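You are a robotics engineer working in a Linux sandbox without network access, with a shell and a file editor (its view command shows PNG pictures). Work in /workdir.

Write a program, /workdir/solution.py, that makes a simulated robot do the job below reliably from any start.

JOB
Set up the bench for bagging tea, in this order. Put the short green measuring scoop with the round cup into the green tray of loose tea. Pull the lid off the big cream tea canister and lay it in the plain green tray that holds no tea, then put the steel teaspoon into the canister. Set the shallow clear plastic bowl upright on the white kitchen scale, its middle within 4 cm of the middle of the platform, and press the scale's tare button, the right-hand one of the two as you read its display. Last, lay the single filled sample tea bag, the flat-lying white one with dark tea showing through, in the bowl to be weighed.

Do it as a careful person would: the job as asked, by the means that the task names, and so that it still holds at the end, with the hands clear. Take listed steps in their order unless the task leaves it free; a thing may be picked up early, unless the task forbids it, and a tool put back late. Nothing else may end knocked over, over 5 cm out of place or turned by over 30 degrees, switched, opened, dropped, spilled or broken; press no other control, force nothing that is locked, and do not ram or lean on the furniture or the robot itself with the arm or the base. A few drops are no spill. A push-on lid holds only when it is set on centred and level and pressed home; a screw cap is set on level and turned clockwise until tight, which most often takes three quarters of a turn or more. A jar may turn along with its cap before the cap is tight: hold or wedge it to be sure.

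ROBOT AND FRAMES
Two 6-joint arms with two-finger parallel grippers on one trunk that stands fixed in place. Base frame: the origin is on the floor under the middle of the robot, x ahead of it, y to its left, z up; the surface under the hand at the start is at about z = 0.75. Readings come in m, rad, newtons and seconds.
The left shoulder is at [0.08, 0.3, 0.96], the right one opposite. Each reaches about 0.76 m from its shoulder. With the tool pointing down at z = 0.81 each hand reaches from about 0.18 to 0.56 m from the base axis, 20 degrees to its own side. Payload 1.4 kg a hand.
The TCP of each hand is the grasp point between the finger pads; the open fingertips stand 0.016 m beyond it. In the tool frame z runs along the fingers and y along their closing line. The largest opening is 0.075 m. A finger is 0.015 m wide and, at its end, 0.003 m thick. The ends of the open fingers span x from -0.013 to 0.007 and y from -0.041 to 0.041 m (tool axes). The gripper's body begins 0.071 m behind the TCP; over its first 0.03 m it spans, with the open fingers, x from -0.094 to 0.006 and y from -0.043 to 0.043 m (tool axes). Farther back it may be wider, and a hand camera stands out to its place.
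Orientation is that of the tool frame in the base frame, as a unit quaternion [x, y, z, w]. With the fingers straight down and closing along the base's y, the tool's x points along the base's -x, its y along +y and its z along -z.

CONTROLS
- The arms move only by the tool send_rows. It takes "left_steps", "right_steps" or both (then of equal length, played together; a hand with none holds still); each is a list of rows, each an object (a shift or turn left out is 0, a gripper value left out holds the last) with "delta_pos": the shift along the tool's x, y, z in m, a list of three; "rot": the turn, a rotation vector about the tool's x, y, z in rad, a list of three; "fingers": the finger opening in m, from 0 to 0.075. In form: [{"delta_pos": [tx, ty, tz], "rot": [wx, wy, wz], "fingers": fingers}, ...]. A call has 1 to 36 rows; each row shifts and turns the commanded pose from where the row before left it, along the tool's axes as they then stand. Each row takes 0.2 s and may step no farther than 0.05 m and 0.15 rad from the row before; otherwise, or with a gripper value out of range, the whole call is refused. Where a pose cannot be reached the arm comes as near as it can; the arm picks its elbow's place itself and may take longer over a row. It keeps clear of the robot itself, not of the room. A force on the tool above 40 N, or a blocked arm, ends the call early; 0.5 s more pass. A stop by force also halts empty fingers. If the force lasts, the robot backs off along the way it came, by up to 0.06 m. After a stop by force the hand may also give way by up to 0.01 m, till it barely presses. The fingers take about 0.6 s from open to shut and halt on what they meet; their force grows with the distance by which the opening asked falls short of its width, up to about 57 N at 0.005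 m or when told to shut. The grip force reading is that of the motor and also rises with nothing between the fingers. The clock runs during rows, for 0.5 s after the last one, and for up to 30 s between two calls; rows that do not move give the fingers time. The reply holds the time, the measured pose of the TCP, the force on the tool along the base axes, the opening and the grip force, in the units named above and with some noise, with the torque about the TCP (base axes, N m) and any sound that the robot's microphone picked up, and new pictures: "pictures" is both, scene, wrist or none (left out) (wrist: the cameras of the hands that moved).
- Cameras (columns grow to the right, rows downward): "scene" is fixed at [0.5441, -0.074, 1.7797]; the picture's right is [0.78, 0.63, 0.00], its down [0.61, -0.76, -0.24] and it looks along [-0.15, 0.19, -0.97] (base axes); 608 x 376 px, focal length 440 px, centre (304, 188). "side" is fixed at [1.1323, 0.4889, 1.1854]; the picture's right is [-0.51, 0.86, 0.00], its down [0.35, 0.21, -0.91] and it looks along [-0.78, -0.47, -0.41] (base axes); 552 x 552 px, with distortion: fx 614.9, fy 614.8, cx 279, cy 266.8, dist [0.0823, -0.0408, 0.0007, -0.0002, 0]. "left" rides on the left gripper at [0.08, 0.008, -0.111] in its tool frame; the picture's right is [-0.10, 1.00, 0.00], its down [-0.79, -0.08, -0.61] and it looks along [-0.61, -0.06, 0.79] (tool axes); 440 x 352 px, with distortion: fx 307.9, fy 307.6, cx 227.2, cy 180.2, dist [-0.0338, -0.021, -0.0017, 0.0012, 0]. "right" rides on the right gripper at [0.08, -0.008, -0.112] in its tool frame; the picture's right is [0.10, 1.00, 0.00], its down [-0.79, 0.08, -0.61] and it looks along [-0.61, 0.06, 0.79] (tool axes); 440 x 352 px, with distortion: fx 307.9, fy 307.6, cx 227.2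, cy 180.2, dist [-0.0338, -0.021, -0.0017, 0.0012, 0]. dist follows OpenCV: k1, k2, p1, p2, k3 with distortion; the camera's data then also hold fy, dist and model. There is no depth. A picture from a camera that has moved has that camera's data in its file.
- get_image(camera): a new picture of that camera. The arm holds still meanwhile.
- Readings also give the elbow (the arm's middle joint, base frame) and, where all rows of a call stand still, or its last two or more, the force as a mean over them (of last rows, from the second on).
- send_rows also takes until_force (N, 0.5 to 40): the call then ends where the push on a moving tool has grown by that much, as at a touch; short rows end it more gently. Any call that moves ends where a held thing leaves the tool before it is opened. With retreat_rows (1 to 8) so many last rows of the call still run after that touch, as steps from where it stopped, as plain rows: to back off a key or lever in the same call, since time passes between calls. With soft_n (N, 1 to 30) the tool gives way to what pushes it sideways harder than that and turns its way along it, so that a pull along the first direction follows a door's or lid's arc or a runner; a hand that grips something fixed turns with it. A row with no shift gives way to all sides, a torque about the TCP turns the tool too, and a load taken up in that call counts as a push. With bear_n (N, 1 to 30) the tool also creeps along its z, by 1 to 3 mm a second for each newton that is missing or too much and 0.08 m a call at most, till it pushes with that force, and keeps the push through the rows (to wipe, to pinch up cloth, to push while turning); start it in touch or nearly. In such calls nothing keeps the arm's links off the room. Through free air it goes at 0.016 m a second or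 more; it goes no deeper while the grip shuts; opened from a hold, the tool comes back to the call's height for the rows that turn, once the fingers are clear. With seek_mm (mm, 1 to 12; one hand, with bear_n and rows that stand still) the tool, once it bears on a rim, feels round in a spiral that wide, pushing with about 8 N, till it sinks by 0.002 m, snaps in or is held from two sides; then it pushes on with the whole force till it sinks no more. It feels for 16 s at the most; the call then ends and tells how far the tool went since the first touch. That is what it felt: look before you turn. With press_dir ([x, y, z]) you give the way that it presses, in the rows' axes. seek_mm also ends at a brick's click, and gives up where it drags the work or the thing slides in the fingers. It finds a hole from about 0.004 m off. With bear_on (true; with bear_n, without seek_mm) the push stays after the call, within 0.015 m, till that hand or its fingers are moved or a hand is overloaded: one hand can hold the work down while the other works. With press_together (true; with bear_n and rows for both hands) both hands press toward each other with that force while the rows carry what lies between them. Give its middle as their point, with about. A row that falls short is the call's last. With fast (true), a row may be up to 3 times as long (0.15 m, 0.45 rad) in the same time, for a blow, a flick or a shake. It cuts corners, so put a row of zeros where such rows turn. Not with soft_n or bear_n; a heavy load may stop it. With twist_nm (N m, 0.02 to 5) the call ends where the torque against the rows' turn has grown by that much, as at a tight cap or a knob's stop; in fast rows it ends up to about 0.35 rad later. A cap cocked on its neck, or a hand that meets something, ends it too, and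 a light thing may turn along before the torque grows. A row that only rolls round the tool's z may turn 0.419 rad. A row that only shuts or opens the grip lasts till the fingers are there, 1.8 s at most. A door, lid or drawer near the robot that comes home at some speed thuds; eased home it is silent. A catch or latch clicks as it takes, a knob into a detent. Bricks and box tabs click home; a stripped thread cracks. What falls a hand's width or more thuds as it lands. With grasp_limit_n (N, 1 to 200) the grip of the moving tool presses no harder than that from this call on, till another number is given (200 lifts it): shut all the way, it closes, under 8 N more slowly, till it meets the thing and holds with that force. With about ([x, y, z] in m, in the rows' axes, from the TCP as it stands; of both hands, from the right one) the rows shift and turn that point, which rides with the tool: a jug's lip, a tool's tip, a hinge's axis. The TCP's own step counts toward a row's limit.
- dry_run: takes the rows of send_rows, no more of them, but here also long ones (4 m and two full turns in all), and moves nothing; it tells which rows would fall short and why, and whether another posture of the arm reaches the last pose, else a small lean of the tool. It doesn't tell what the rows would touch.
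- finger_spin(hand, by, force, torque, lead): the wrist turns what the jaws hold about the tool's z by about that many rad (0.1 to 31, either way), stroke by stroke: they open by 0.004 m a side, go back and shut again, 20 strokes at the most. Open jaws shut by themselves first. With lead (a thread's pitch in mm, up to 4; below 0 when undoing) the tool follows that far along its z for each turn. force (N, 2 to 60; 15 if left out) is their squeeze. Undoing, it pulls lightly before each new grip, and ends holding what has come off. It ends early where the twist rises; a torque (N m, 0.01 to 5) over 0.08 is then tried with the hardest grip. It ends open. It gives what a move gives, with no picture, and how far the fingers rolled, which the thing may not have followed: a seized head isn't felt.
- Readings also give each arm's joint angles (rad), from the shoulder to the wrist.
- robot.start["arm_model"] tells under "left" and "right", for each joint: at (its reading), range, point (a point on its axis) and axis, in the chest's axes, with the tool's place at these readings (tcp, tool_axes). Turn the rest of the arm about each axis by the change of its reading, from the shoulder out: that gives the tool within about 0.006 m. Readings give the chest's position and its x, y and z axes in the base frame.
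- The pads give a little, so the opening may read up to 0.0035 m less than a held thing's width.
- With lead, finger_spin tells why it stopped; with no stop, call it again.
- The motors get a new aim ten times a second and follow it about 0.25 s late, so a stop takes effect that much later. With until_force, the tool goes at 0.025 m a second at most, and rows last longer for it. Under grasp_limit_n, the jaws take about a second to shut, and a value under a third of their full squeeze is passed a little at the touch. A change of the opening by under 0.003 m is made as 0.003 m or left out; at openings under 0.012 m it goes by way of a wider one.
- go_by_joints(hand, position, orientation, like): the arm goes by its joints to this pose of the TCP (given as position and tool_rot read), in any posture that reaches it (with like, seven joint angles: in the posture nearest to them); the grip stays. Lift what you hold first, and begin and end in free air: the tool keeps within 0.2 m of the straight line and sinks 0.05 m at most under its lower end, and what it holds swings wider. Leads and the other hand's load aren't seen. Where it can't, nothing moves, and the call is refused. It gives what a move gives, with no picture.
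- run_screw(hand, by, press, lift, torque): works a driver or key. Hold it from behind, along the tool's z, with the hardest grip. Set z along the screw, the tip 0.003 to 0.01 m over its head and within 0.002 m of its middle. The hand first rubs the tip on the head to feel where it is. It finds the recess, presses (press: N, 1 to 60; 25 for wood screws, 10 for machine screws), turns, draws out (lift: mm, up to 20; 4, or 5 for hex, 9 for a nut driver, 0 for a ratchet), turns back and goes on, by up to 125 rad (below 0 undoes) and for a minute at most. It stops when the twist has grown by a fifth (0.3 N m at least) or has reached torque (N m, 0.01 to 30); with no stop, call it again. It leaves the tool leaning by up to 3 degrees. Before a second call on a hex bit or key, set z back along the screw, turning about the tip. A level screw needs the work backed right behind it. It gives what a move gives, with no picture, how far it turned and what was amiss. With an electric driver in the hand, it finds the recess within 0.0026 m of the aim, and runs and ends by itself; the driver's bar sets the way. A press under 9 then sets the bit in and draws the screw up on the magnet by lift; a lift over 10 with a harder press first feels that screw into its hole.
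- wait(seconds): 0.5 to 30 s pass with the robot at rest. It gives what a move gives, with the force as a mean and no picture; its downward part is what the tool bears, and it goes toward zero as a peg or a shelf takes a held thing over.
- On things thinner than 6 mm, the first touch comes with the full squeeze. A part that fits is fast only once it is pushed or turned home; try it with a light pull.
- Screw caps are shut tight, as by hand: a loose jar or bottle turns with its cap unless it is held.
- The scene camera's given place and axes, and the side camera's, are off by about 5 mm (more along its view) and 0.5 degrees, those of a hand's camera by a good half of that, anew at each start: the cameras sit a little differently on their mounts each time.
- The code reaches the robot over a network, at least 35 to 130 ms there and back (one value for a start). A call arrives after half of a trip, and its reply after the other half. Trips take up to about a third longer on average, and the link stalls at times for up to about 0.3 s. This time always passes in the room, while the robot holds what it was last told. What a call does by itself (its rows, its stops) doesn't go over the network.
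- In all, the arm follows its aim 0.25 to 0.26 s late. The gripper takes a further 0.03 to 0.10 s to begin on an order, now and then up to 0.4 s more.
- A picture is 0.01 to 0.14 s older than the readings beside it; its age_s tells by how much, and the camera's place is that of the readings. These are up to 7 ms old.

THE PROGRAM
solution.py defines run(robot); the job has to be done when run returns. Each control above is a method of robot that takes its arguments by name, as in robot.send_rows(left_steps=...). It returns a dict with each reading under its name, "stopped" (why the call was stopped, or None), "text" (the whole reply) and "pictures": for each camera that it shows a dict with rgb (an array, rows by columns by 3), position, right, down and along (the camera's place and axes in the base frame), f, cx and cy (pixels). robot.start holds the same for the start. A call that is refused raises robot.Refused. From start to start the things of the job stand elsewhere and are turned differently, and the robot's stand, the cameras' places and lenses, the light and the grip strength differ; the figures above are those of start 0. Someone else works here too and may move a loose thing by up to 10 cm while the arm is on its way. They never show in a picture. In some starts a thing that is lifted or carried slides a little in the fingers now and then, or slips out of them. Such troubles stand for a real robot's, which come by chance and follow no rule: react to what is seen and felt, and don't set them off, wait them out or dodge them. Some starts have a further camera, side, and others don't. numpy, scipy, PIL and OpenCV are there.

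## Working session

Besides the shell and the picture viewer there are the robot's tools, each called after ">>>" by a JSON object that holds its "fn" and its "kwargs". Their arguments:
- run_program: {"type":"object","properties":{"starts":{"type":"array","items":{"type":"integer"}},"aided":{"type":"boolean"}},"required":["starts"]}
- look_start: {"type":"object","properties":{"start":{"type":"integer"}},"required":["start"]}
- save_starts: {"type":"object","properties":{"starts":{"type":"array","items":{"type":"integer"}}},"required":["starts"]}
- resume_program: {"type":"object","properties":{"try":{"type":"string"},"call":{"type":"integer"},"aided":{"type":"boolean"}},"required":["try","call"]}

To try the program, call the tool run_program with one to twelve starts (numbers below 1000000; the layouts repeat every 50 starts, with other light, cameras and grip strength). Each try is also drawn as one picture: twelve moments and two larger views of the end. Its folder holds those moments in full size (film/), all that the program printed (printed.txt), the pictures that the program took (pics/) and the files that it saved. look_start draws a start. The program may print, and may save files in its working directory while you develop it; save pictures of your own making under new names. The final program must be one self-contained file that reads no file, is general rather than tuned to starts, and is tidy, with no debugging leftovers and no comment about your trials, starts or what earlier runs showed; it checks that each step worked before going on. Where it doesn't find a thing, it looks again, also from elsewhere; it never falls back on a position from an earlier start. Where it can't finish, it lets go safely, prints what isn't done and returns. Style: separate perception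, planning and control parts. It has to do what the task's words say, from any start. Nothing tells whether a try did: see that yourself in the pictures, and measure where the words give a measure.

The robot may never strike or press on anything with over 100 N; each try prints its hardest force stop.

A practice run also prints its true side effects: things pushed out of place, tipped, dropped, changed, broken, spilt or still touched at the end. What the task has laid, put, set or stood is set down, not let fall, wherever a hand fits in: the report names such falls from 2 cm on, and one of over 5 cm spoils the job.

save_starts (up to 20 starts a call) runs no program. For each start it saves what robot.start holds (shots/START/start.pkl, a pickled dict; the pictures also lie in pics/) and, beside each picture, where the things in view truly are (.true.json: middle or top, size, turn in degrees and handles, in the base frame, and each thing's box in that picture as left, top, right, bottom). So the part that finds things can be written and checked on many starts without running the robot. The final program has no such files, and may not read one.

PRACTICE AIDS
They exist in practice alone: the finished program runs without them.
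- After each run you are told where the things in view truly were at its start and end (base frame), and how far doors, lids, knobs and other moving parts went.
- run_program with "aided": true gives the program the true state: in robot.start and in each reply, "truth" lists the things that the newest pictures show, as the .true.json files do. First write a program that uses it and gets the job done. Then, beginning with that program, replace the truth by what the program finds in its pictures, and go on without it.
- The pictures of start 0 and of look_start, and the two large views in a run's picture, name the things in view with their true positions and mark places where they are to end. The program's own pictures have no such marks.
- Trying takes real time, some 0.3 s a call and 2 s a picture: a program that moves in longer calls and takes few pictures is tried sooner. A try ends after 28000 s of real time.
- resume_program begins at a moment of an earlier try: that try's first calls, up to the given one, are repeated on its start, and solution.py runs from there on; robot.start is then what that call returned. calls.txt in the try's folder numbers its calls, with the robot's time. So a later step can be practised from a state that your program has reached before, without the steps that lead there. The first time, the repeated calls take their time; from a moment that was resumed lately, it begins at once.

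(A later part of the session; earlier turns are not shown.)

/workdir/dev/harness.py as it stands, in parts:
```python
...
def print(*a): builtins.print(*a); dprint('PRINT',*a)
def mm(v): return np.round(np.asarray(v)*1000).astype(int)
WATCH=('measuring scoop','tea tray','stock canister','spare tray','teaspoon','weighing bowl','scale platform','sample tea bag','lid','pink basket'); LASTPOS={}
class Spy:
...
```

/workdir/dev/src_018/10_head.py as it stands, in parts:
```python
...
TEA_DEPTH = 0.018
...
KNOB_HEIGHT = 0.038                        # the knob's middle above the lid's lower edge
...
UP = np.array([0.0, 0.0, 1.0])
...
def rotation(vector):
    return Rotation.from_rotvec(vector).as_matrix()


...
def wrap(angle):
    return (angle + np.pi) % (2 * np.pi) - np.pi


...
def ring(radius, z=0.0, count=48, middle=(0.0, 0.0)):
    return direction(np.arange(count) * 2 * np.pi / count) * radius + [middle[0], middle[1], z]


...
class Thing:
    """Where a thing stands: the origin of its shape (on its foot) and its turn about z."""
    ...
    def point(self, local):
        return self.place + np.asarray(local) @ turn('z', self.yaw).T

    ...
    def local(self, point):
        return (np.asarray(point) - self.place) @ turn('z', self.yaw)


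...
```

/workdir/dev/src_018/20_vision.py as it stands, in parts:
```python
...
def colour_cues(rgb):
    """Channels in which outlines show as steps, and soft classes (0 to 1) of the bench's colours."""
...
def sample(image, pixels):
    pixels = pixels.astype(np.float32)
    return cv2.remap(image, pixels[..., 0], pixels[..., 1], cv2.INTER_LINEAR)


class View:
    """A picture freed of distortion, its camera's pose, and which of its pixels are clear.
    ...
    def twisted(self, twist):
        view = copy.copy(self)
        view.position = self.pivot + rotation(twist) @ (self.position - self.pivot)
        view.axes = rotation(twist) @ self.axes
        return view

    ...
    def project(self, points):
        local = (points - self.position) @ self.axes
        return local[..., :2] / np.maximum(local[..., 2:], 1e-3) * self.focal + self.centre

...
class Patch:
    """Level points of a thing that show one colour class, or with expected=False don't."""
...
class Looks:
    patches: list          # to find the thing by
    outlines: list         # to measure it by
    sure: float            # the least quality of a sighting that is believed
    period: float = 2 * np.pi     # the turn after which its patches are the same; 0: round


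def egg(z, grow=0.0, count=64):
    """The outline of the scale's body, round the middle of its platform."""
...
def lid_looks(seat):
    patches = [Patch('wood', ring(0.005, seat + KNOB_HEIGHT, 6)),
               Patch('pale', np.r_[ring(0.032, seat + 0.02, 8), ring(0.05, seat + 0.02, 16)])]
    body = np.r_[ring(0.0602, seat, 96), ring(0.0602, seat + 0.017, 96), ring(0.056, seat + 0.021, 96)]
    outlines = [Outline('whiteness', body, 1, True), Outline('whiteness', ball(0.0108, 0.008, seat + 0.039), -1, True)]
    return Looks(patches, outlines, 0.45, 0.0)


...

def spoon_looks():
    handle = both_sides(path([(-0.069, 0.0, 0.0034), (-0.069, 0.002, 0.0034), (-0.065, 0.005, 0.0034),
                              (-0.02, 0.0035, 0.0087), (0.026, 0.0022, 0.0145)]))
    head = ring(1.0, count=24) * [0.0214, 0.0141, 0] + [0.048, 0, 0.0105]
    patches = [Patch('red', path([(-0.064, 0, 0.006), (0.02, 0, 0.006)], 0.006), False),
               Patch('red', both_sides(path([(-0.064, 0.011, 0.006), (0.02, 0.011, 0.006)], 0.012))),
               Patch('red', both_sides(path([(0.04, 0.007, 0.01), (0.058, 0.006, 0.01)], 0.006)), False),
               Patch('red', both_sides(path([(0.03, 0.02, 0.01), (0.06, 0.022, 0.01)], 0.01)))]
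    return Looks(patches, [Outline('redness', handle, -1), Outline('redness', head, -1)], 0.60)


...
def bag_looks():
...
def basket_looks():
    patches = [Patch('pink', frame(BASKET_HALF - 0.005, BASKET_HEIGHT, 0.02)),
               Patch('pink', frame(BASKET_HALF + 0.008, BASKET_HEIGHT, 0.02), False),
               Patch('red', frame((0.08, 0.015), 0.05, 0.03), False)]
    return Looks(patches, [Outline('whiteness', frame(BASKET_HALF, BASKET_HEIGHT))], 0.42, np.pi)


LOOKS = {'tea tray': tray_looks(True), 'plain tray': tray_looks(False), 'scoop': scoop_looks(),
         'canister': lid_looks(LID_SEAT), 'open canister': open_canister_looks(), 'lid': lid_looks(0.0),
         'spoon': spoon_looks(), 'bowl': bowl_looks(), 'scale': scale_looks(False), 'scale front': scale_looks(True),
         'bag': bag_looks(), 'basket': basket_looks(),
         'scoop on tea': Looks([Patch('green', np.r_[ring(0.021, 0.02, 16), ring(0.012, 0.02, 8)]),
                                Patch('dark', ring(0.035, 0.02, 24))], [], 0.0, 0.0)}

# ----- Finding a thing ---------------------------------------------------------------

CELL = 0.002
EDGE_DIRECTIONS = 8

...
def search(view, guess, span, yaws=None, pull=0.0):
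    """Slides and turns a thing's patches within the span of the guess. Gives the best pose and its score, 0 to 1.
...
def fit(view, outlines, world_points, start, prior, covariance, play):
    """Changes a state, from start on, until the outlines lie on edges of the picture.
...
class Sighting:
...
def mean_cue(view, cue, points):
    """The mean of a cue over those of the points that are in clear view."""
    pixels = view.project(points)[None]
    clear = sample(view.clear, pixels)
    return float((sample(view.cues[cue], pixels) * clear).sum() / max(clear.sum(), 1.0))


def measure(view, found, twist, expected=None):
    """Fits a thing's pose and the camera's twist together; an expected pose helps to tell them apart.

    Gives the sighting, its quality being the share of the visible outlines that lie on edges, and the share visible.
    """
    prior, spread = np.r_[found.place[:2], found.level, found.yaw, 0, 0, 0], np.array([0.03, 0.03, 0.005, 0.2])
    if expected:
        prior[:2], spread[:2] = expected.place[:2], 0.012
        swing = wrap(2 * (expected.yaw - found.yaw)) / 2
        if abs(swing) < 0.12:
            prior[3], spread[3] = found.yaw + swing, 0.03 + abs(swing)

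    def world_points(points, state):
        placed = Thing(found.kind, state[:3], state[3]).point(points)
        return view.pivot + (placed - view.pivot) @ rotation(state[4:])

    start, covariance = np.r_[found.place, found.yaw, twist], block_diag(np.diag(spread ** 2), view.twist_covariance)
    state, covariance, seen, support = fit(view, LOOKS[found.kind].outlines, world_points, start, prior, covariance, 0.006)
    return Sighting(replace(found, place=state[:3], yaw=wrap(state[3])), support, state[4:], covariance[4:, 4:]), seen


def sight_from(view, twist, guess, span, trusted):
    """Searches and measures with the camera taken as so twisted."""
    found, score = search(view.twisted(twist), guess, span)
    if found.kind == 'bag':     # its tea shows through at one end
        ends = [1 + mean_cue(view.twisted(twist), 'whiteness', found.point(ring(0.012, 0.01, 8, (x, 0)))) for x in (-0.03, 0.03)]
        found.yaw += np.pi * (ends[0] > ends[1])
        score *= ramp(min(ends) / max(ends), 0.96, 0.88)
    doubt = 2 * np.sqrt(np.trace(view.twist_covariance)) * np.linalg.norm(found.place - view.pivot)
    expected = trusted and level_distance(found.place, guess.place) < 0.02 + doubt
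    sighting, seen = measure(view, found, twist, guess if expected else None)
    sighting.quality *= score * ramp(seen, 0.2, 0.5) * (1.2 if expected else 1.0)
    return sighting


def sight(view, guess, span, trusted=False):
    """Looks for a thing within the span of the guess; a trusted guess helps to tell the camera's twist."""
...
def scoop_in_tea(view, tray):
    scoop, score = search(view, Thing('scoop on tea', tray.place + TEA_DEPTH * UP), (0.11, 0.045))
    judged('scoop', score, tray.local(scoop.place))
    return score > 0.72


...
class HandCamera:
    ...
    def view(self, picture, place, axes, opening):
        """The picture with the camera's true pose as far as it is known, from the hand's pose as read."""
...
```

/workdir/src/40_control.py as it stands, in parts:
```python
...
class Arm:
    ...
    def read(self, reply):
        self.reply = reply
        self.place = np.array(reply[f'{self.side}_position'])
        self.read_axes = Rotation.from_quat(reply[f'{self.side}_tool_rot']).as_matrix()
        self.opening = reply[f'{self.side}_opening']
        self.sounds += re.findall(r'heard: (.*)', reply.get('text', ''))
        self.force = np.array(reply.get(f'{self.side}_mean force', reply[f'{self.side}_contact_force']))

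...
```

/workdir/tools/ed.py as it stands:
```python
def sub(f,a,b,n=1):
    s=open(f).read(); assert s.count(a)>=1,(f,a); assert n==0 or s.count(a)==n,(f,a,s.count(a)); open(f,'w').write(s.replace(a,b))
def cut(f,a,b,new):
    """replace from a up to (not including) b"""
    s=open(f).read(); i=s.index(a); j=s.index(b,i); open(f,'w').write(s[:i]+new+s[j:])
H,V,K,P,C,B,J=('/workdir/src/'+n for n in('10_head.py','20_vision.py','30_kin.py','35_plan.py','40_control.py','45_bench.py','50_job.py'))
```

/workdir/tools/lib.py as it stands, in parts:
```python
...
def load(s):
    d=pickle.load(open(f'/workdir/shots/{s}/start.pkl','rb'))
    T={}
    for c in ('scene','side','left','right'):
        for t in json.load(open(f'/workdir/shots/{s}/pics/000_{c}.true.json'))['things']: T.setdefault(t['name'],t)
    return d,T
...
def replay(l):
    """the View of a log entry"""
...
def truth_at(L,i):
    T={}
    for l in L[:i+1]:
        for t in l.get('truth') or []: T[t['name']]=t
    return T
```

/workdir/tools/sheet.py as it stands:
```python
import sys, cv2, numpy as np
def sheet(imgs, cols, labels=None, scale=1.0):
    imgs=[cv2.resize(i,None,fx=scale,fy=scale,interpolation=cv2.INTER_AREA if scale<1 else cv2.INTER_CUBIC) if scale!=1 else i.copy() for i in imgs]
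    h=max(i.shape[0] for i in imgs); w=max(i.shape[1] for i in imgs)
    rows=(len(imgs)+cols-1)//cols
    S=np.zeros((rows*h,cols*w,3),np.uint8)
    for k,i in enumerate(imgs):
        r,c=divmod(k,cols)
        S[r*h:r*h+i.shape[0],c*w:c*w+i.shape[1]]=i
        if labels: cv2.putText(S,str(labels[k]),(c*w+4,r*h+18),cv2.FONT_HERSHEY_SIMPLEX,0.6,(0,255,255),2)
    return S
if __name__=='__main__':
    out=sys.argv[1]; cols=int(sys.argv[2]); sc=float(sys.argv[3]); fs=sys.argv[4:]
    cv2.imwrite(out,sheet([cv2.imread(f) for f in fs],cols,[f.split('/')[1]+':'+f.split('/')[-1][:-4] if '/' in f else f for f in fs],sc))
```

```bash
cd /workdir && sed -n 10,95p runs/019_start52/out.txt | cut -c1-190; cat tools/multi.py; cat tools/ls.py
```

```text
[8|14s]    see#2 l tea tray q1.00 [704  72 748] yaw2 err [ 2  2 -2] -0 tw [-1.2 -2.  -0.3]
[10|19s]    see#3 l scoop q0.72 [693 238 753] yaw-126 err [ 2  0 -1] -3 tw [ 0.  -0.   0.3]
[10|19s] hold scoop left -1.22 [665 237 778] pit30 lat12 roll89 rm0.42
[14|23s]    conf#4 l scoop q0.92 [694 236 750] yaw-124 err [ 2 -2 -4] -1 tw [ 0.   0.  -0.1]
[20|28s]     steps z/press/f 13/0/2 11/1/2 7/1/1
[20|28s]   at scoop err [-3  0  0] deg [-0.1  0.7  0. ] lead [ 2  1 -6] f [-4.7  0.5  1.8] open 24.5 0.1 T[685 228 767] yaw-123 tilt0 z[754 779]
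[21|30s]   shut scoop err [-1  0  0] deg [0.1 0.4 0.1] lead [-1  0 -6] f [-6.6  0.7  1.4] open 4.3 15.7 T[682 228 767] yaw-122 tilt10 z[747 787]
[24|33s] INJECT slip tea tray
[29|38s] PRINT Trouble: injected slip.
[38|50s]    see#6 l tea tray q1.00 [704  72 748] yaw2 err [ 2  2 -2] 0 tw [-0.1 -0.1 -0.1]
[38|50s]    JUDGE scoop 0.863 [-16  11  18]
[42|58s]    see#8 l canister q0.91 [445 215 748] yaw-0 err [ 1  3 -2]  tw [ 0.  0. -0.]
[42|58s] hold canister left -0.30 [438 216 878] pit40 lat-0 roll-0 rm0.86
[44|60s]    conf#9 l canister q0.86 [448 213 744] yaw0 err [ 4  1 -6]  tw [ 0.1  0.2 -0.1]
[50|65s]     steps z/press/f 13/0/2 7/-1/2 4/-1/3
[50|65s]   at canister err [ 0 -1  0] deg [-0.   0.1 -0.2] lead [-2  0 -4] f [-0.6  1.   1.7] open 45.7 0.0 T[444 212 858] yaw-80 tilt0 z[836 880]
[51|66s] SOUND heard: pop
[51|66s]   shut canister err [ 0 -1  0] deg [ 0.   0.1 -0.3] lead [-2  0 -4] f [-0.9  0.4  1.1] open 20.5 51.7 T[444 212 858] yaw-80 tilt0 z[835 880]
[54|69s] INJECT slip plain tray
[59|74s] PRINT Trouble: injected slip.
[65|81s]    like#10 open canister 0.65
[65|81s]    see#10 S open canister q0.28 FAIL [568  95 750] yaw0 err [ 124 -117    0] 
[65|81s]    see#10 S open canister q0.50 FAIL [740  77 751] yaw-0 err [ 296 -135    1] 
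[67|85s]    JUDGE lid 0.070 [66 77 25]
[69|87s]    see#12 S canister q0.70 [436 222 749] yaw-0 err [-8 10 -1] 
[71|91s]    see#13 l canister q0.54 [442 216 749] yaw0 err [-2  4 -1]  tw [0.2 0.  0.1]
[71|91s] hold canister left -0.46 [435 215 879] pit37 lat16 roll20 rm0.88
[73|94s]    conf#14 l canister q0.46 FAIL [439 217 753] yaw0 err [-5  5  3]  tw [ 0.1  0.1 -0. ]
[75|96s]    see#15 l canister q0.55 [439 218 752] yaw0 err [-5  6  2]  tw [0.  0.1 0. ]
[75|96s] hold canister left -0.40 [433 221 882] pit40 lat4 roll-41 rm0.79
[77|100s]    conf#16 l canister q0.40 FAIL [438 216 753] yaw0 err [-6  4  3]  tw [-0.   0.1  0. ]
[79|103s]    see#17 l canister q0.84 [444 216 756] yaw0 err [0 4 6]  tw [ 0.2  0.7 -0.2]
[79|103s] hold canister left -0.40 [437 219 886] pit40 lat4 roll-41 rm0.80
[82|106s]    conf#18 l canister q0.42 FAIL [443 214 757] yaw0 err [-1  2  7]  tw [0.1 0.4 0. ]
[82|106s] PRINT Trouble: the canister was lost from sight.
[88|116s]    JUDGE lid 0.100 [130  35  25]
[90|119s]    see#21 l canister q0.56 [435 217 756] yaw0 err [-9  5  6]  tw [0.2 0.1 0.1]
[90|119s] hold canister left -0.41 [428 217 886] pit40 lat-4 roll41 rm0.76
[92|122s]    conf#22 l canister q0.47 FAIL [446 218 747] yaw0 err [ 2  6 -3]  tw [ 0.2  0.3 -0. ]
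[94|124s]    see#23 l canister q0.55 [434 218 755] yaw0 err [-10   6   5]  tw [0.2 0.3 0. ]
[94|124s] hold canister left -0.41 [427 218 885] pit40 lat-4 roll41 rm0.75
[96|127s]    conf#24 l canister q0.47 FAIL [446 218 747] yaw0 err [ 2  6 -3]  tw [ 0.2  0.3 -0.1]
[99|130s]    see#25 l canister q0.76 [442 218 753] yaw0 err [-2  6  3]  tw [0.3 0.5 0.1]
[99|130s] hold canister left -0.41 [435 218 883] pit40 lat-4 roll41 rm0.76
[101|133s]    conf#26 l canister q0.45 FAIL [445 218 747] yaw0 err [ 1  6 -3]  tw [ 0.3  0.2 -0.1]
[101|133s] PRINT Trouble: the canister was lost from sight.
[106|140s]    JUDGE lid 0.236 [44 78 25]
[108|143s]    see#29 l canister q0.74 [439 218 755] yaw0 err [-5  6  5]  tw [ 0.1  0.4 -0. ]
[108|143s] hold canister left -0.47 [432 217 884] pit37 lat16 roll20 rm0.84
[110|146s]    conf#30 l canister q0.50 FAIL [437 218 753] yaw0 err [-7  6  3]  tw [ 0.2  0.1 -0.2]
[112|149s]    see#31 l canister q0.82 [440 219 752] yaw0 err [-4  7  2]  tw [ 0.3  0.4 -0. ]
[112|149s] hold canister left -0.44 [434 222 882] pit37 lat-16 roll-20 rm0.83
[114|152s]    conf#32 l canister q0.46 FAIL [437 216 751] yaw0 err [-7  4  1]  tw [-0.   0.1  0.1]
[116|155s]    see#33 l canister q0.56 [434 219 749] yaw0 err [-10   7  -1]  tw [-0.1  0.1  0. ]
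[116|155s] hold canister left -0.43 [428 223 879] pit37 lat-16 roll-20 rm0.80
[118|158s]    conf#34 l canister q0.48 FAIL [437 217 751] yaw0 err [-7  5  1]  tw [0.1 0.1 0. ]
[118|158s] PRINT Trouble: the canister was lost from sight.
[123|165s]    JUDGE lid 0.271 [42 78 25]
[125|168s]    see#37 l canister q0.60 [434 219 753] yaw0 err [-10   7   3]  tw [ 0.2  0.6 -0. ]
[125|168s] hold canister left -0.45 [427 218 882] pit37 lat16 roll20 rm0.79
[127|171s]    conf#38 l canister q0.51 FAIL [436 219 753] yaw0 err [-8  7  3]  tw [ 0.4  0.2 -0.2]
[129|174s]    see#39 l canister q0.64 [433 221 752] yaw0 err [-11   9   2]  tw [ 0.2  0.7 -0.1]
[129|174s] hold canister left -0.41 [426 220 882] pit37 lat16 roll20 rm0.77
[131|176s]    conf#40 l canister q0.51 FAIL [437 219 752] yaw0 err [-7  7  2]  tw [ 0.6  0.2 -0.4]
[133|179s]    see#41 l canister q0.67 [431 220 751] yaw0 err [-13   8   1]  tw [ 0.3  0.7 -0.1]
[133|179s] hold canister left -0.40 [424 219 881] pit37 lat16 roll20 rm0.75
[135|182s]    conf#42 l canister q0.54 FAIL [436 220 752] yaw0 err [-8  8  2]  tw [ 0.7  0.3 -0.5]
[135|182s] PRINT Trouble: the canister was lost from sight.
[140|189s]    JUDGE lid 0.150 [88 39 25]
[142|192s]    see#45 l canister q0.63 [428 219 747] yaw0 err [-16   7  -3]  tw [0.1 0.3 0.1]
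[142|192s] hold canister left -0.82 [423 221 879] pit25 lat-0 roll-0 rm0.99
[145|195s]    conf#46 l canister q0.57 FAIL [436 216 751] yaw0 err [-8  4  1]  tw [ 0.2  0.3 -0. ]
[147|197s]    see#47 l canister q0.72 [428 219 749] yaw0 err [-16   7  -1]  tw [0.2 0.5 0.1]
[147|197s] hold canister left -0.78 [423 220 880] pit25 lat-0 roll-0 rm0.98
[150|200s]    conf#48 l canister q0.55 FAIL [435 217 750] yaw0 err [-9  5  0]  tw [ 0.3  0.4 -0.1]
[152|202s]    see#49 l canister q0.77 [426 221 747] yaw0 err [-18   9  -3]  tw [ 0.4  0.6 -0. ]
[152|202s] hold canister left -0.77 [420 222 878] pit25 lat-0 roll-0 rm0.95
[155|206s]    conf#50 l canister q0.61 [434 219 751] yaw0 err [-10   7   1]  tw [ 0.4  0.6 -0.2]
[164|213s]     steps z/press/f 19/0/2 14/-1/1 10/-1/1 5/-1/2 2/-1/2
[164|213s]   at canister err [ 0 -1 -1] deg [-0.  -0.9 -0.2] lead [ 0  1 -4] f [3.4 0.4 2.3] open 46.1 0.0 T[438 215 866] yaw-80 tilt9 z[830 901]
[165|214s]   shut canister err [ 0 -1 -1] deg [-0.3 -0.8 -0.2] lead [ 0  1 -4] f [ 0.4 -0.1  1.6] open 20.2 52.0 T[439 215 866] yaw-80 tilt9 z[831 901]
[168|217s]   lifted canister err [0 0 0] deg [0. 0. 0.] lead [ 5 -2  9] f [ 0.5  0.2 -1.7] open 20.2 51.7 T[439 215 896] yaw-80 tilt9 z[860 931]
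[168|217s] release canister left -0.50 [640 247 820] pit32 lat-27 roll14 rm0.55
[172|222s]   over canister err [-5  0 74] deg [ 1.1 -0.1  0.2] lead [ 5  0 -4] f [-6.5 -0.4  1.5] open 20.2 52.2 T[646 237 882] yaw-65 tilt35 z[828 936]
[187|234s]     steps z/press/f 18/0/0 15/1/2 11/1/1 8/1/1 2/0/0 -1/0/1 -1/3/2 -1/7/2
[187|234s]   down canister err [ 1  8 -1] deg [-0.5 -1.2  0.2] lead [-4  2 -6] f [-0.4 -0.3  0.5] open 20.2 51.9 T[652 245 808] yaw-65 tilt37 z[753 863]
"""multi.py RUNGLOB cols scale tag,tag : pictures with these tags over several runs"""
from lib import *
I=[];lab=[]
for run in sorted(sum((glob.glob(f'/workdir/runs/{g}*') for g in sys.argv[1].split(',')),[])):
    L=pickle.load(open(run+'/log.pkl','rb'))
    for w in sys.argv[4].split(','):
        w,_,o=w.partition('+')
        for i,l in enumerate(L):
            if w in l['tag'] and i+int(o or 0)<len(L):
                j=i+int(o or 0); I.append(L[j]['pic']['rgb'][:,:,::-1].copy()); lab.append(f"{run.split('start')[1]}#{j} {L[j]['tag']}")
cv2.imwrite('/workdir/view/a.png',sheet(I,int(sys.argv[2]),lab,float(sys.argv[3])))
"""ls.py RUN cols scale idx,idx,a-b | tag..."""
from lib import *
run=glob.glob(f'/workdir/runs/{sys.argv[1]}*')[0]
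L=pickle.load(open(run+'/log.pkl','rb')); cols=int(sys.argv[2]); sc=float(sys.argv[3]); idx=[]
for w in sys.argv[4].split(','):
    if w[0].isdigit():
        a=w.split('-'); idx+=range(int(a[0]),min(int(a[-1])+1,len(L)))
    else: idx+=[i for i,l in enumerate(L) if w in l['tag']]
cv2.imwrite('/workdir/view/a.png',sheet([L[i]['pic']['rgb'][:,:,::-1].copy() for i in idx],cols,[f"{i} {L[i]['tag']}" for i in idx],sc))
```

```bash
cd /workdir && sed -n 75,92p runs/019_start51/out.txt | cut -c1-200; echo; sed -n 96,135p runs/019_start52/out.txt | cut -c1-190; cd tools && python3 multi.py 019 3 1.0 "tea tray"
```

```text
[182|240s]   lifted spoon err [0 0 0] deg [0. 0. 0.] lead [ 1 -2  8] f [-0.4  0.4 -2.7] open 7.8 33.0 T[399 -67 790] yaw90 tilt14 z[779 801]
[182|240s] release spoon left -0.30 [494 257 850] pit76 lat-36 roll-8 rm0.35
[183|241s] STOPPED stopped in row 4 (left hand): the held thing left the tool; the commanded pose is now the measured one
[184|242s] SOUND heard: thud
[184|242s] PRINT Trouble: the left arm was stopped: stopped in row 4 (left hand): the held thing left the tool; the commanded pose is now the measured one.
[190|252s]    see#32 l open canister q1.19 [470 270 748] yaw0 err [ 1  0 -2]  tw [-0.1 -0.  -0. ]
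[190|252s]    JUDGE spoon 0.547 0.99401367
[194|260s]    see#33 r open canister q0.83 [464 275 764] yaw0 err [-5  5 14]  tw [-0.5  0.7 -1.5]
[194|260s]    JUDGE spoon 0.581 1.0037675
[197|265s]    see#34 S spoon q0.47 FAIL [ 516 -171  750] yaw-176 err [  58 -396  750] 66
[199|270s]    see#35 r spoon q0.29 FAIL [ 514 -180  750] yaw-176 err [  56 -405  750] 66 tw [-0.1  0.  -0.2]
[202|274s]    see#36 r spoon q0.13 FAIL [ 454 -228  750] yaw163 err [  -4 -453  750] 45 tw [0.  0.  0.1]
[206|280s]    see#37 l spoon q0.21 FAIL [503   0 750] yaw-25 err [  45 -225  750] 37 tw [ 0.  0. -0.]
[208|283s]    see#38 l spoon q0.20 FAIL [471 445 750] yaw85 err [ 13 220 750] -33 tw [-0.  0. -0.]
[213|291s]    see#39 r spoon q0.30 FAIL [ 724 -158  750] yaw19 err [ 266 -383  750] 81 tw [-0.  -0.  -0.2]
[215|294s]    see#40 r spoon q0.27 FAIL [545  57 751] yaw21 err [  87 -168  751] 83 tw [0.  0.1 0.2]
[219|302s]    see#41 l spoon q0.23 FAIL [536 169 750] yaw-4 err [ 78 -56 750] 58 tw [-0.  0.  0.]
[221|304s]    see#42 l spoon q0.18 FAIL [538 328 750] yaw-167 err [ 80 103 750] 75 tw [ 0. -0.  0.]

[190|238s]   left canister err [ 2  8 61] deg [-0.2 -1.6  0.3] lead [ 2  2 11] f [ 3.3  0.1 -2.7] open 46.1 0.0 T[656 237 795] yaw-65 tilt20 z[750 841]
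[193|241s]    JUDGE lid 0.865 [-79  16  25]
[195|243s]    see#54 S open canister q0.97 [437 219 747] yaw0 err [-7  7 -3] 
[197|248s]    see#55 l open canister q0.57 FAIL [428 217 748] yaw0 err [-16   5  -2]  tw [ 0.  -0.1  0.1]
[199|251s]    see#56 l open canister q0.70 [430 221 747] yaw0 err [-14   9  -3]  tw [-0.  -0.2  0. ]
[201|254s]    see#57 l spoon q1.02 [436 -80 749] yaw-1 err [-14  20  -1] -1 tw [-0.2 -0.1 -0.2]
[201|254s] hold spoon left -0.25 [394 -80 764] pit16 lat19 roll48 rm0.89
[205|259s]    conf#58 l spoon q0.73 [439 -92 751] yaw0 err [-11   8   1] 0 tw [ 0.1  0.1 -0.4]
[217|268s]     steps z/press/f 19/0/2 14/0/2 10/0/1 7/0/2 3/0/3 2/3/5 2/7/5 2/11/8
[217|268s]   at spoon err [1 0 3] deg [-0.5 -0.4  0.3] lead [ -3   3 -10] f [ 3.4 -4.1  3.6] open 26.3 0.5 T[ 450 -100  757] yaw0 tilt0 z[750 764]
[218|270s]   shut spoon err [1 0 2] deg [-0.5 -0.9  0.2] lead [-3  2 -9] f [-0.  -0.3  2.8] open 7.9 35.8 T[452 -98 757] yaw-3 tilt1 z[750 765]
[221|273s] INJECT slip open canister
[226|278s] PRINT Trouble: injected slip.
[235|292s]    see#60 l open canister q0.76 [431 220 746] yaw0 err [-13   8  -4]  tw [-0.1 -0.3  0.1]
[235|292s]    JUDGE spoon -0.016 1.0221947
[240|299s]    see#62 r scale q1.04 [ 627 -114  747] yaw-14 err [-2  0 -3] 1 tw [-0.  -1.7  0. ]
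[242|304s]    see#63 r bowl q1.20 [473  48 749] yaw-0 err [ 3 -2 -1]  tw [0.  0.1 0.3]
[242|304s] hold bowl right -0.04 [412   1 783] pit22 lat12 roll89 rm0.49
[246|308s]    conf#64 r bowl q1.00 [473  47 746] yaw-0 err [ 3 -3 -4]  tw [ 0.1 -0.1 -0.1]
[252|313s]     steps z/press/f 12/0/2 9/0/1 5/0/2
[252|313s]   at bowl err [-1 -1  0] deg [-0.6  0.2  0.1] lead [-1 -1 -5] f [1.3 1.8 1.1] open 30.2 0.0 T[470  50 769] yaw-90 tilt0 z[750 788]
[253|316s]   shut bowl err [-1 -2 -2] deg [-0.5  0.1  0. ] lead [-1  0 -3] f [-0.3 -0.4  1.4] open 4.3 22.2 T[471  45 774] yaw-94 tilt5 z[747 802]
[256|319s] INJECT slip scale front
[261|324s] PRINT Trouble: injected slip.
[267|331s]    see#65 S bowl q1.00 [462  53 750] yaw-0 err [-8  6  0] 
[269|334s]    see#66 r scale front q1.12 [ 627 -114  750] yaw-14 err [-2  0  0] 0 tw [-0. -0. -0.]
[273|341s]    see#67 l bowl q0.82 [460  64 747] yaw0 err [-10  17  -3]  tw [-0.4 -0.5 -0.3]
[273|341s]    JUDGE bowl 0.244 [-206  131   -3]
[276|348s]    see#68 r scale front q1.12 [ 627 -114  750] yaw-14 err [-2  0  0] 1 tw [-0. -0. -0.]
[278|353s]    see#69 r bowl q1.20 [471  43 748] yaw0 err [ 1 -4 -2]  tw [0.4 0.1 0.3]
[278|353s] hold bowl right -0.05 [414  -8 782] pit22 lat-12 roll-89 rm0.51
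[281|356s]    conf#70 r bowl q1.00 [471  47 747] yaw0 err [ 1  0 -3]  tw [-0.3 -0.3  0. ]
[289|363s]     steps z/press/f 14/0/3 11/0/2 7/0/2 3/1/2
[289|363s]   at bowl err [-1  0  1] deg [ 0.4 -0.1 -0.1] lead [ 0  0 -8] f [-0.6 -0.5  1.6] open 30.2 0.0 T[470  47 769] yaw-94 tilt0 z[750 788]
[290|365s]   shut bowl err [-1  0 -2] deg [ 0.3  0.1 -0.2] lead [ 0  0 -5] f [-0.6 -0.8  1.8] open 3.6 22.5 T[467  49 773] yaw-91 tilt6 z[744 803]
[293|368s]   lifted bowl err [0 0 0] deg [0. 0. 0.] lead [5 4 8] f [ 2.4  2.2 -3.4] open 3.6 22.1 T[467  49 802] yaw-91 tilt5 z[774 831]
[293|368s] release bowl right -0.05 [564 -93 815] pit25 lat2 roll-58 rm0.57
[297|372s]   over bowl err [ 1  2 48] deg [ 0.3 -0.1  0.4] lead [-1 -2 -8] f [-0.8 -0.4  1.4] open 3.6 22.1 T[639 -93 858] yaw-138 tilt6 z[828 887]
[311|383s]     steps z/press/f 15/0/1 9/-1/1 4/-3/2 0/-3/0 0/0/2 -4/0/1 -5/2/2 -6/5/3 -7/8/3
[311|383s]   down bowl err [ 6  1 -7] deg [ 0.9 -2.2 -0.2] lead [-9 -4 -9] f [1.6 1.5 0.9] open 3.6 22.6 T[645 -95 807] yaw-139 tilt8 z[772 842]
```

View /workdir/view/a.png

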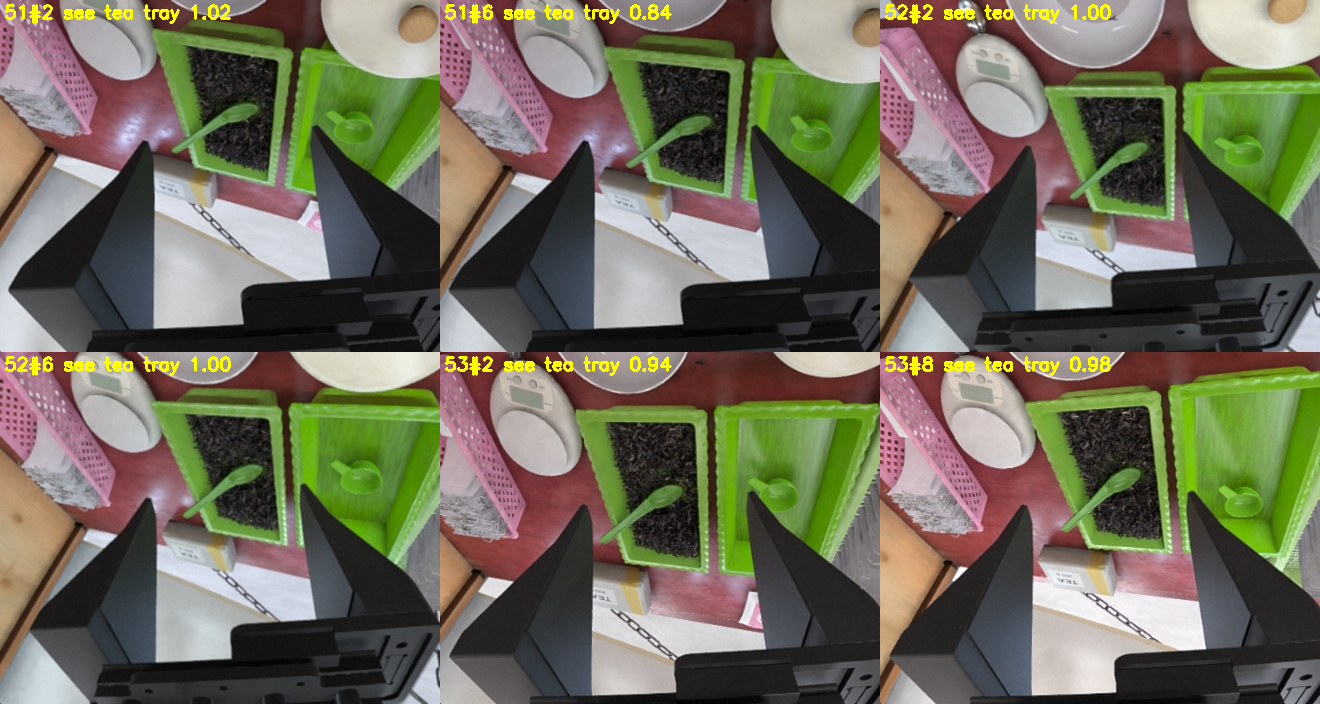

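```bash
cd /workdir && cat tools/lib.py tools/t_rim.py; grep -hE "JUDGE scoop" runs/01[04568]*/out.txt | awk '{print $4}' | sort | tr '\n' ' '
```

```text
import pickle, json, sys, os, glob, time, numpy as np, cv2
sys.path.insert(0,'/workdir/tools')
from sheet import sheet
np.set_printoptions(precision=3,suppress=True,linewidth=200)
for _f in sorted(glob.glob('/workdir/src/*.py')): exec(compile(open(_f).read(),_f,'exec'))
def routed(*a): pass
def judged(*a): pass
def load(s):
    d=pickle.load(open(f'/workdir/shots/{s}/start.pkl','rb'))
    T={}
    for c in ('scene','side','left','right'):
        for t in json.load(open(f'/workdir/shots/{s}/pics/000_{c}.true.json'))['things']: T.setdefault(t['name'],t)
    return d,T
exec(open('/workdir/dev/truth.py').read())
def draw(view,things,s=1.5):
    im=view.rgb[:,:,::-1].copy(); im[view.clear<0.5]=im[view.clear<0.5]//2+np.array([60,0,0],np.uint8)
    im=cv2.resize(im,None,fx=s,fy=s,interpolation=cv2.INTER_CUBIC)
    for t in things:
        for o in LOOKS[t.kind].outlines:
            uv=view.project(t.point(o.points))
            if o.solid: uv=cv2.convexHull(uv.astype(np.float32))[:,0]
            for u in uv:
                if abs(u).max()<3000: cv2.circle(im,tuple(np.round((u+.5)*s-.5).astype(int)),1,(255,255,0),-1)
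    return im
_D0=None
def runlog(name):
    run=(glob.glob(f'/workdir/runs/{name}')+sorted(glob.glob(f'/workdir/runs/{name}*')))[0]; return pickle.load(open(run+'/log.pkl','rb'))
def kin(side):
    global _D0
    if _D0 is None: _D0=load(0)[0]
    return Kinematics(_D0['arm_model'][side],np.array(_D0['chest position']))
def replay(l):
    """the View of a log entry"""
    if l['cam']=='scene':
        v=View(l['pic'])
        if 'clear' in l: v.clear=np.unpackbits(l['clear'])[:v.clear.size].reshape(v.clear.shape).astype(np.float32)
        return v
    k=kin(l['side']); k.wrist_error=l['eps'].copy(); c=HandCamera(k); c.mount=l['mount'].copy(); c.mount_covariance=np.eye(3)*0.0002**2
    c.wrist_covariance=l.get('cov',np.eye(3)*np.radians(0.3)**2)
    v=c.view(l['pic'],l['p'],l['R'],l['opening'])
    if l.get('load') is not None: v.hide(l['p']+l['load']@k.as_true(l['p'],l['R']).T,0.006)
    return v
def truth_at(L,i):
    T={}
    for l in L[:i+1]:
        for t in l.get('truth') or []: T[t['name']]=t
    return T
from lib import *
R={0:[],1:[]}; LAST=[]
import lib
lib.judged=lambda *a: LAST.__setitem__(slice(None),a[1:])
for run in sorted(glob.glob('/workdir/runs/01[045]_*')):
    L=pickle.load(open(run+'/log.pkl','rb'))
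    for i,l in enumerate(L):
        for x in l.get('sights',[]):
            if x[0]=='open canister' and l['cam']!='scene' and x[8]>0.6:
                v=replay(l).twisted(x[7]); can=Thing(x[0],x[5],x[6]); T=truth_at(L,i+1)
                inside=level_distance(T['teaspoon']['centre'],can.place)<0.05; r=spoon_in_canister(v,can)
                R[int(inside)].append((round(LAST[1],2),round(LAST[0],2),run[15:].replace('_start','.')+f"#{i}{l['cam'][0]}",r))
print('empty',len(R[0]),*['%.2f/%.2f %s %d;'%r for r in sorted(R[0])[-5:]]); print('in',len(R[1]),*['%.2f/%.2f %s %d;'%r for r in sorted(R[1])[:18]])
0.802 0.803 0.809 0.811 0.817 0.824 0.826 0.826 0.827 0.833 0.835 0.838 0.844 0.851 0.852 0.853 0.858 0.860 0.866 0.868 0.877 0.880 0.891 0.894 0.898 0.899 0.902 0.916 0.918 0.920 0.925 0.930 0.939 0.939 0.940 0.944 0.944 0.952 0.961 0.965 0.971 0.974 0.974 0.975 0.976 0.977 0.977 0.978 
```

```bash
cd /workdir/tools && cat > t_scoop.py <<'E'
from lib import *
import lib
D=[]
for run in sorted(glob.glob('/workdir/runs/01[45689]_*')):
    L=pickle.load(open(run+'/log.pkl','rb'))
    for i,l in enumerate(L):
        for x in l.get('sights',[]):
            if x[0]=='tea tray' and l['cam']!='scene' and x[8]>0.5:
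                v=replay(l).twisted(x[7]); tray=Thing(x[0],x[5],x[6]); T=truth_at(L,i+1)
                c=tray.local(T['measuring scoop']['centre'])
                D.append((run[15:].replace('_start','.')+f"#{i}{l['cam'][0]}",v,tray,abs(c[1])<0.07,c))
pickle.dump([(n,v.rgb,v.clear.astype(np.uint8),v.position,v.axes,v.focal,v.centre,t.place,t.yaw,k,c) for n,v,t,k,c in D],open('/tmp/scoopviews.pkl','wb'))
def top(v,tray,z=0.04):
    xs=np.arange(-0.15,0.15,0.001); ys=np.arange(-0.08,0.08,0.001)
    P=tray.point(np.stack(np.broadcast_arrays(xs,-ys[:,None],z),-1)); return sample(v.rgb,v.project(P))[:,:,::-1].copy()
S=[d for d in D if d[3]][::2][:24]
cv2.imwrite('/workdir/view/a.png',sheet([top(d[1],d[2]) for d in S],4,[d[0] for d in S],1.0)); print(len(D),sum(d[3] for d in D))
E
python3 t_scoop.py
```

```text
86 40
```

View /workdir/view/a.png

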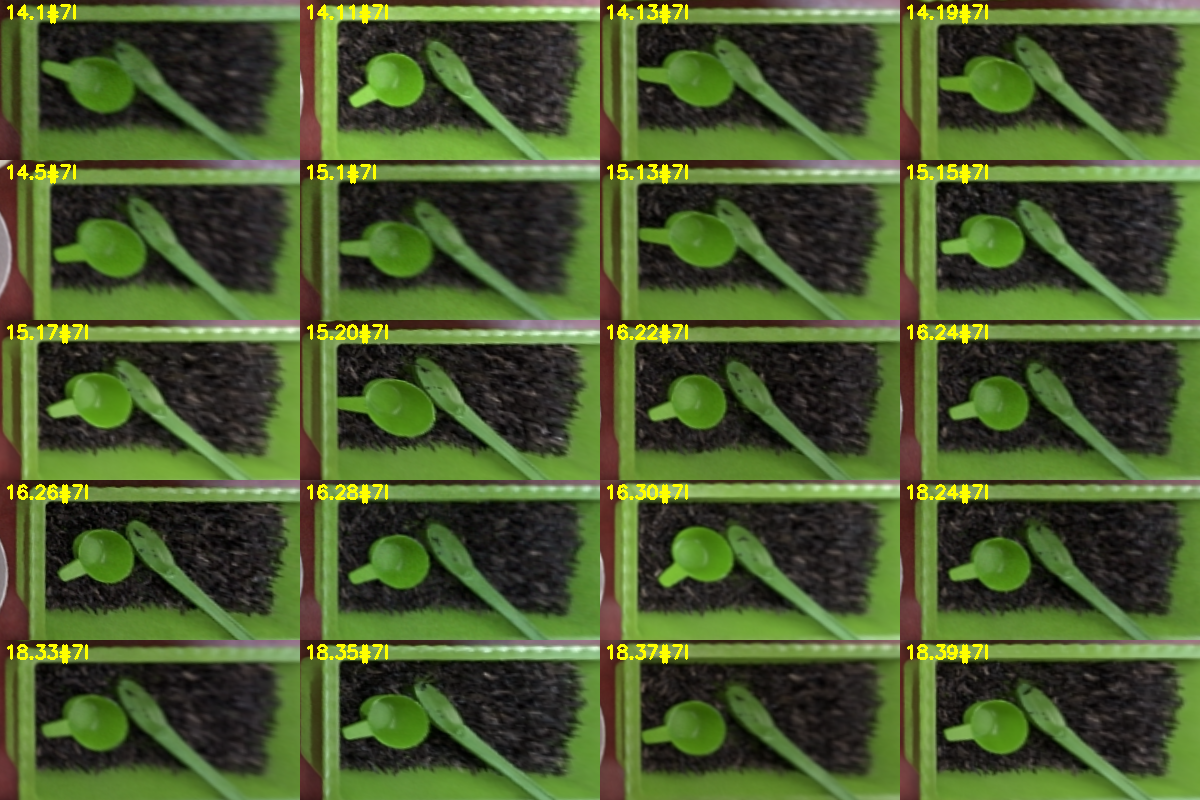

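```bash
cd /workdir/tools && cat > t_scoop2.py <<'E'
from lib import *
import lib
def views():
    for n,rgb,clear,pos,axes,focal,centre,place,yaw,k,c in pickle.load(open('/tmp/scoopviews.pkl','rb')):
        v=View.__new__(View); v.rgb=rgb; v.cues=colour_cues(rgb); v.clear=clear.astype(np.float32); v.position=pos; v.axes=axes; v.focal=focal; v.centre=centre
        yield n,v,Thing('tea tray',place,yaw),k,c
if __name__=='__main__':
  R={0:[],1:[]}
  for n,v,tray,k,c in views():
    s,score=search(v,Thing('scoop on tea',tray.place+TEA_DEPTH*UP),(0.11,0.045))
    r=[mean_cue(v,'green',s.point(ring(0.021,0.02,16))),mean_cue(v,'dark',s.point(ring(0.021,0.02,16))),mean_cue(v,'dark',s.point(ring(0.035,0.02,24)))]
    R[int(k)].append((round(score,2),n,np.round(r,2),np.round(tray.local(s.place)[:2]*1000)))
  for k in R:
    print(k); [print(*r) for r in (sorted(R[k],key=lambda r:r[0])[-12:] if k==0 else sorted(R[k],key=lambda r:r[0])[:12])]
E
python3 t_scoop2.py
```

```text
0
0.87 14.3#2l [0.76 0.52 0.91] [ -0. -10.]
0.87 15.11#2l [0.81 0.42 0.86] [-8.  8.]
0.87 15.15#2l [0.7  0.56 0.9 ] [-8. 14.]
0.87 15.17#2l [0.76 0.44 0.88] [-8.  4.]
0.87 16.22#2l [0.75 0.42 0.91] [-12.   8.]
0.87 16.28#2l [0.69 0.57 0.91] [-6. 10.]
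0.87 16.30#2l [0.71 0.54 0.91] [-3. 12.]
0.87 18.24#2l [0.71 0.56 0.9 ] [-8. 12.]
0.88 14.10#2l [0.74 0.53 0.91] [-10.   7.]
0.88 15.14#2l [0.72 0.52 0.91] [-10.   7.]
0.88 16.23#2l [0.78 0.44 0.9 ] [12. -8.]
0.88 18.37#2l [0.82 0.46 0.88] [-2.  2.]
1
0.8 14.12#7l [0.95 0.08 0.64] [-45. -14.]
0.8 15.17#7l [1.   0.08 0.67] [-54.  -3.]
0.81 16.23#7l [1.   0.   0.64] [-60.   7.]
0.81 16.31#7l [1.   0.   0.65] [-34.  -4.]
0.82 14.5#7l [1.   0.   0.66] [-44.  -7.]
0.82 18.34#9l [1.   0.   0.68] [-34.   2.]
0.83 14.1#7l [1.   0.01 0.67] [-48.  -8.]
0.83 14.13#7l [1.   0.01 0.69] [-60.   2.]
0.83 15.1#7l [1.   0.   0.69] [-58.  -9.]
0.83 15.13#7l [1.   0.03 0.7 ] [-60.   2.]
0.84 14.19#7l [1.   0.   0.69] [-56.  -5.]
0.84 15.20#7l [1.   0.   0.69] [-58.  -5.]
```

```bash
cd /workdir && python3 - <<'E'
exec(open('/workdir/tools/ed.py').read())
cut(V,"         'scoop on tea': Looks(","\n\n\n# ----- Finding","""         'scoop on tea': Looks([Patch('green', CUP_FACE), Patch('dark', CUP_FACE, False), Patch('dark', CUP_FACE[:16], False),
                                Patch('dark', ring(0.035, 0.02, 24))], [], 0.0, 0.0)}""")
sub(V,"LOOKS = {'tea tray'","CUP_FACE = np.r_[ring(0.021, 0.02, 16), ring(0.012, 0.02, 8)]\nLOOKS = {'tea tray'")
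E
cd tools && python3 t_scoop2.py
```

```text
0
0.73 14.5#2l [0.73 0.39 0.87] [-14.  10.]
0.73 15.16#2l [0.68 0.4  0.85] [-6.  8.]
0.73 16.23#2l [0.76 0.39 0.89] [12. -6.]
0.73 18.36#2l [0.75 0.42 0.88] [-4.  6.]
0.73 18.50#2l [0.73 0.41 0.85] [-4.  6.]
0.73 19.53#2l [0.74 0.42 0.88] [ 8. -8.]
0.73 19.53#8l [0.71 0.4  0.87] [-4.  6.]
0.74 16.30#2l [0.71 0.41 0.91] [-8.  6.]
0.75 14.11#2l [0.74 0.39 0.87] [-4.  6.]
0.75 14.3#2l [0.75 0.38 0.88] [ 6. -6.]
0.75 15.11#2l [0.82 0.38 0.84] [-6.  6.]
0.75 18.38#2l [0.75 0.4  0.87] [-6.  8.]
1
0.89 14.12#7l [1.   0.01 0.63] [-45. -16.]
0.89 15.17#7l [1.   0.   0.62] [-54.  -1.]
0.9 15.13#7l [1.   0.   0.68] [-58.   2.]
0.9 16.23#7l [1.   0.   0.64] [-60.   7.]
0.9 16.31#7l [1.   0.   0.65] [-34.  -4.]
0.9 18.34#9l [1.   0.   0.68] [-34.   2.]
0.91 14.1#7l [1.   0.01 0.67] [-48.  -8.]
0.91 14.13#7l [1.   0.01 0.69] [-60.   2.]
0.91 14.5#7l [1.   0.   0.66] [-44.  -7.]
0.91 15.1#7l [1.   0.   0.69] [-58.  -9.]
0.91 15.20#7l [1.   0.   0.69] [-58.  -5.]
0.92 14.19#7l [1.   0.   0.69] [-56.  -5.]
```

```bash
cd /workdir && python3 - <<'E'
exec(open('/workdir/tools/ed.py').read())
cut(V,"         'scoop on tea': Looks(","\n\n\n# ----- Finding","""         'scoop on tea': scoop_on_tea_looks()}""")
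sub(V,"""'bag': bag_looks(), 'basket': basket_looks(),
         'scoop on tea'""","""'bag': bag_looks(), 'basket': basket_looks(), 'scoop on tea'""")
sub(V,"CUP_FACE = np.r_[ring(0.021, 0.02, 16), ring(0.012, 0.02, 8)]\n","")
sub(V,"def spoon_looks():",'''def scoop_on_tea_looks():
    """A bright green disc with tea round it, wider than the head of the long spoon that also lies there."""
    edge, inner = ring(0.021, 0.02, 16), ring(0.012, 0.02, 8)
    return Looks([Patch('green', np.r_[edge, inner]), Patch('dark', np.r_[edge, inner], False), Patch('dark', edge, False),
                  Patch('dark', ring(0.035, 0.02, 24))], [], 0.82, 0.0)


def spoon_looks():''')
sub(V,"    return score > 0.72\n","    return score > LOOKS[scoop.kind].sure\n")
sub(V,"""is the same; 0: round""" if False else """    period: float = 2 * np.pi     # the turn after which its patches are the same; 0: round
""","""    period: float = 2 * np.pi     # the turn after which its patches are the same; 0: round
    wobble: float = 1e-4          # how far it may be tilted
    top: float = 0.0              # the height of the point about which that is measured
""")
sub(V,"return Looks(patches, outlines, 0.45, 0.0)","return Looks(patches, outlines, 0.45, 0.0, 0.1, seat + KNOB_HEIGHT)")
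cut(V,"    prior, spread = np.r_[found.place[:2], found.level","\n\ndef sight_from",'''    looks = LOOKS[found.kind]
    prior = np.r_[found.place[:2], found.level, found.yaw, np.zeros(5)]
    spread = np.array([0.03, 0.03, 0.005, 0.2, looks.wobble, looks.wobble])
    if expected:
        prior[:2], spread[:2] = expected.place[:2], 0.012
        swing = wrap(2 * (expected.yaw - found.yaw)) / 2
        if abs(swing) < 0.12:
            prior[3], spread[3] = found.yaw + swing, 0.03 + abs(swing)

    def world_points(points, state):
        tilted = looks.top * UP + (points - looks.top * UP) @ rotation([*state[4:6], 0])
        return view.pivot + (Thing(found.kind, state[:3], state[3]).point(tilted) - view.pivot) @ rotation(state[6:])

    start, covariance = np.r_[found.place, found.yaw, 0, 0, twist], block_diag(np.diag(spread ** 2), view.twist_covariance)
    state, covariance, seen, support = fit(view, looks.outlines, world_points, start, prior, covariance, 0.006)
    return Sighting(replace(found, place=state[:3], yaw=wrap(state[3])), support, state[6:], covariance[6:, 6:]), seen
''')
E
cd tools && cat > t_wob.py <<'E'
from lib import *
import lib
rows=[]
for run in sorted(glob.glob('/workdir/runs/01[689]_*')):
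    L=pickle.load(open(run+'/log.pkl','rb'))
    for i,l in enumerate(L):
        for x in l.get('sights',[]):
            if x[0]=='canister' and l['cam']!='scene':
                T=truth_at(L,i); v=replay(l); g=Thing('canister',x[1],x[2]); out=[]
                for w in (1e-4,0.04,0.1):
                    LOOKS['canister'].wobble=w; LOOKS['canister'].sure=0
                    if x[3]==0.016:
                        f,sc=search(v,g,0.016,g.yaw+np.radians([-4,0,4]),pull=0.25); s,seen=measure(v,f,np.zeros(3),g)
                    else: s=sight(v,g,x[3],x[4])
                    out.append(np.r_[s.quality,1000*(s.thing.place-np.r_[T['lid']['centre'][:2],0.75]),np.degrees(np.linalg.norm(s.twist))])
                rows.append((run[15:],i,x[3]==0.016,T['lid'].get('tilt',0),np.array(out)))
np.set_printoptions(precision=2,suppress=True)
for conf in (False,True):
  for tilted in (False,True):
    A=np.array([r[4] for r in rows if r[2]==conf and (r[3]>3)==tilted])
    print('conf',conf,'tilted',tilted,len(A)); print('mean',A.mean(0)); print('std',A.std(0)); print('min q',A[:,:,0].min(0),'max diff to rigid',np.abs(A[:,1:,1:4]-A[:,:1,1:4]).max(0))
E
python3 t_wob.py
```

```text
conf False tilted False 25
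mean [[ 0.99  0.62 -0.97 -1.1   0.17]
 [ 1.    0.6  -1.02 -1.1   0.1 ]
 [ 1.01  0.59 -1.03 -1.1   0.09]]
std [[0.05 1.27 3.01 1.83 0.09]
 [0.06 1.26 3.01 1.86 0.05]
 [0.06 1.27 3.03 1.88 0.05]]
min q [0.92 0.88 0.88] max diff to rigid [[0.52 0.34 0.34]
 [0.69 0.38 0.39]]
conf False tilted True 15
mean [[ 0.67 -2.47  3.51  1.85  0.46]
 [ 0.94 -5.42  4.47  1.73  0.65]
 [ 0.94 -4.56  4.2   1.58  0.15]]
std [[0.1  5.24 1.5  2.7  0.21]
 [0.05 3.63 1.47 2.39 0.2 ]
 [0.05 3.8  1.48 2.28 0.09]]
min q [0.54 0.86 0.86] max diff to rigid [[8.28 3.07 5.05]
 [7.24 2.66 4.35]]
conf True tilted False 25
mean [[ 0.85  2.04 -1.87  1.07  0.39]
 [ 0.86  2.1  -1.97  1.15  0.06]
 [ 0.86  2.13 -1.98  1.15  0.02]]
std [[0.07 1.38 2.84 6.02 0.27]
 [0.06 1.16 2.91 6.04 0.04]
 [0.06 1.17 2.91 6.05 0.01]]
min q [0.65 0.7  0.69] max diff to rigid [[1.16 0.43 0.37]
 [1.56 0.43 0.4 ]]
conf True tilted True 15
mean [[ 0.5   0.85  2.55  1.13  0.4 ]
 [ 0.88 -1.12  2.74  1.68  0.78]
 [ 0.88 -0.79  2.58  1.62  0.16]]
std [[0.05 4.01 1.41 2.68 0.22]
 [0.07 1.84 1.04 0.53 0.19]
 [0.06 1.98 1.01 0.55 0.03]]
min q [0.4  0.72 0.73] max diff to rigid [[7.96 3.96 5.42]
 [7.35 3.74 5.71]]
```

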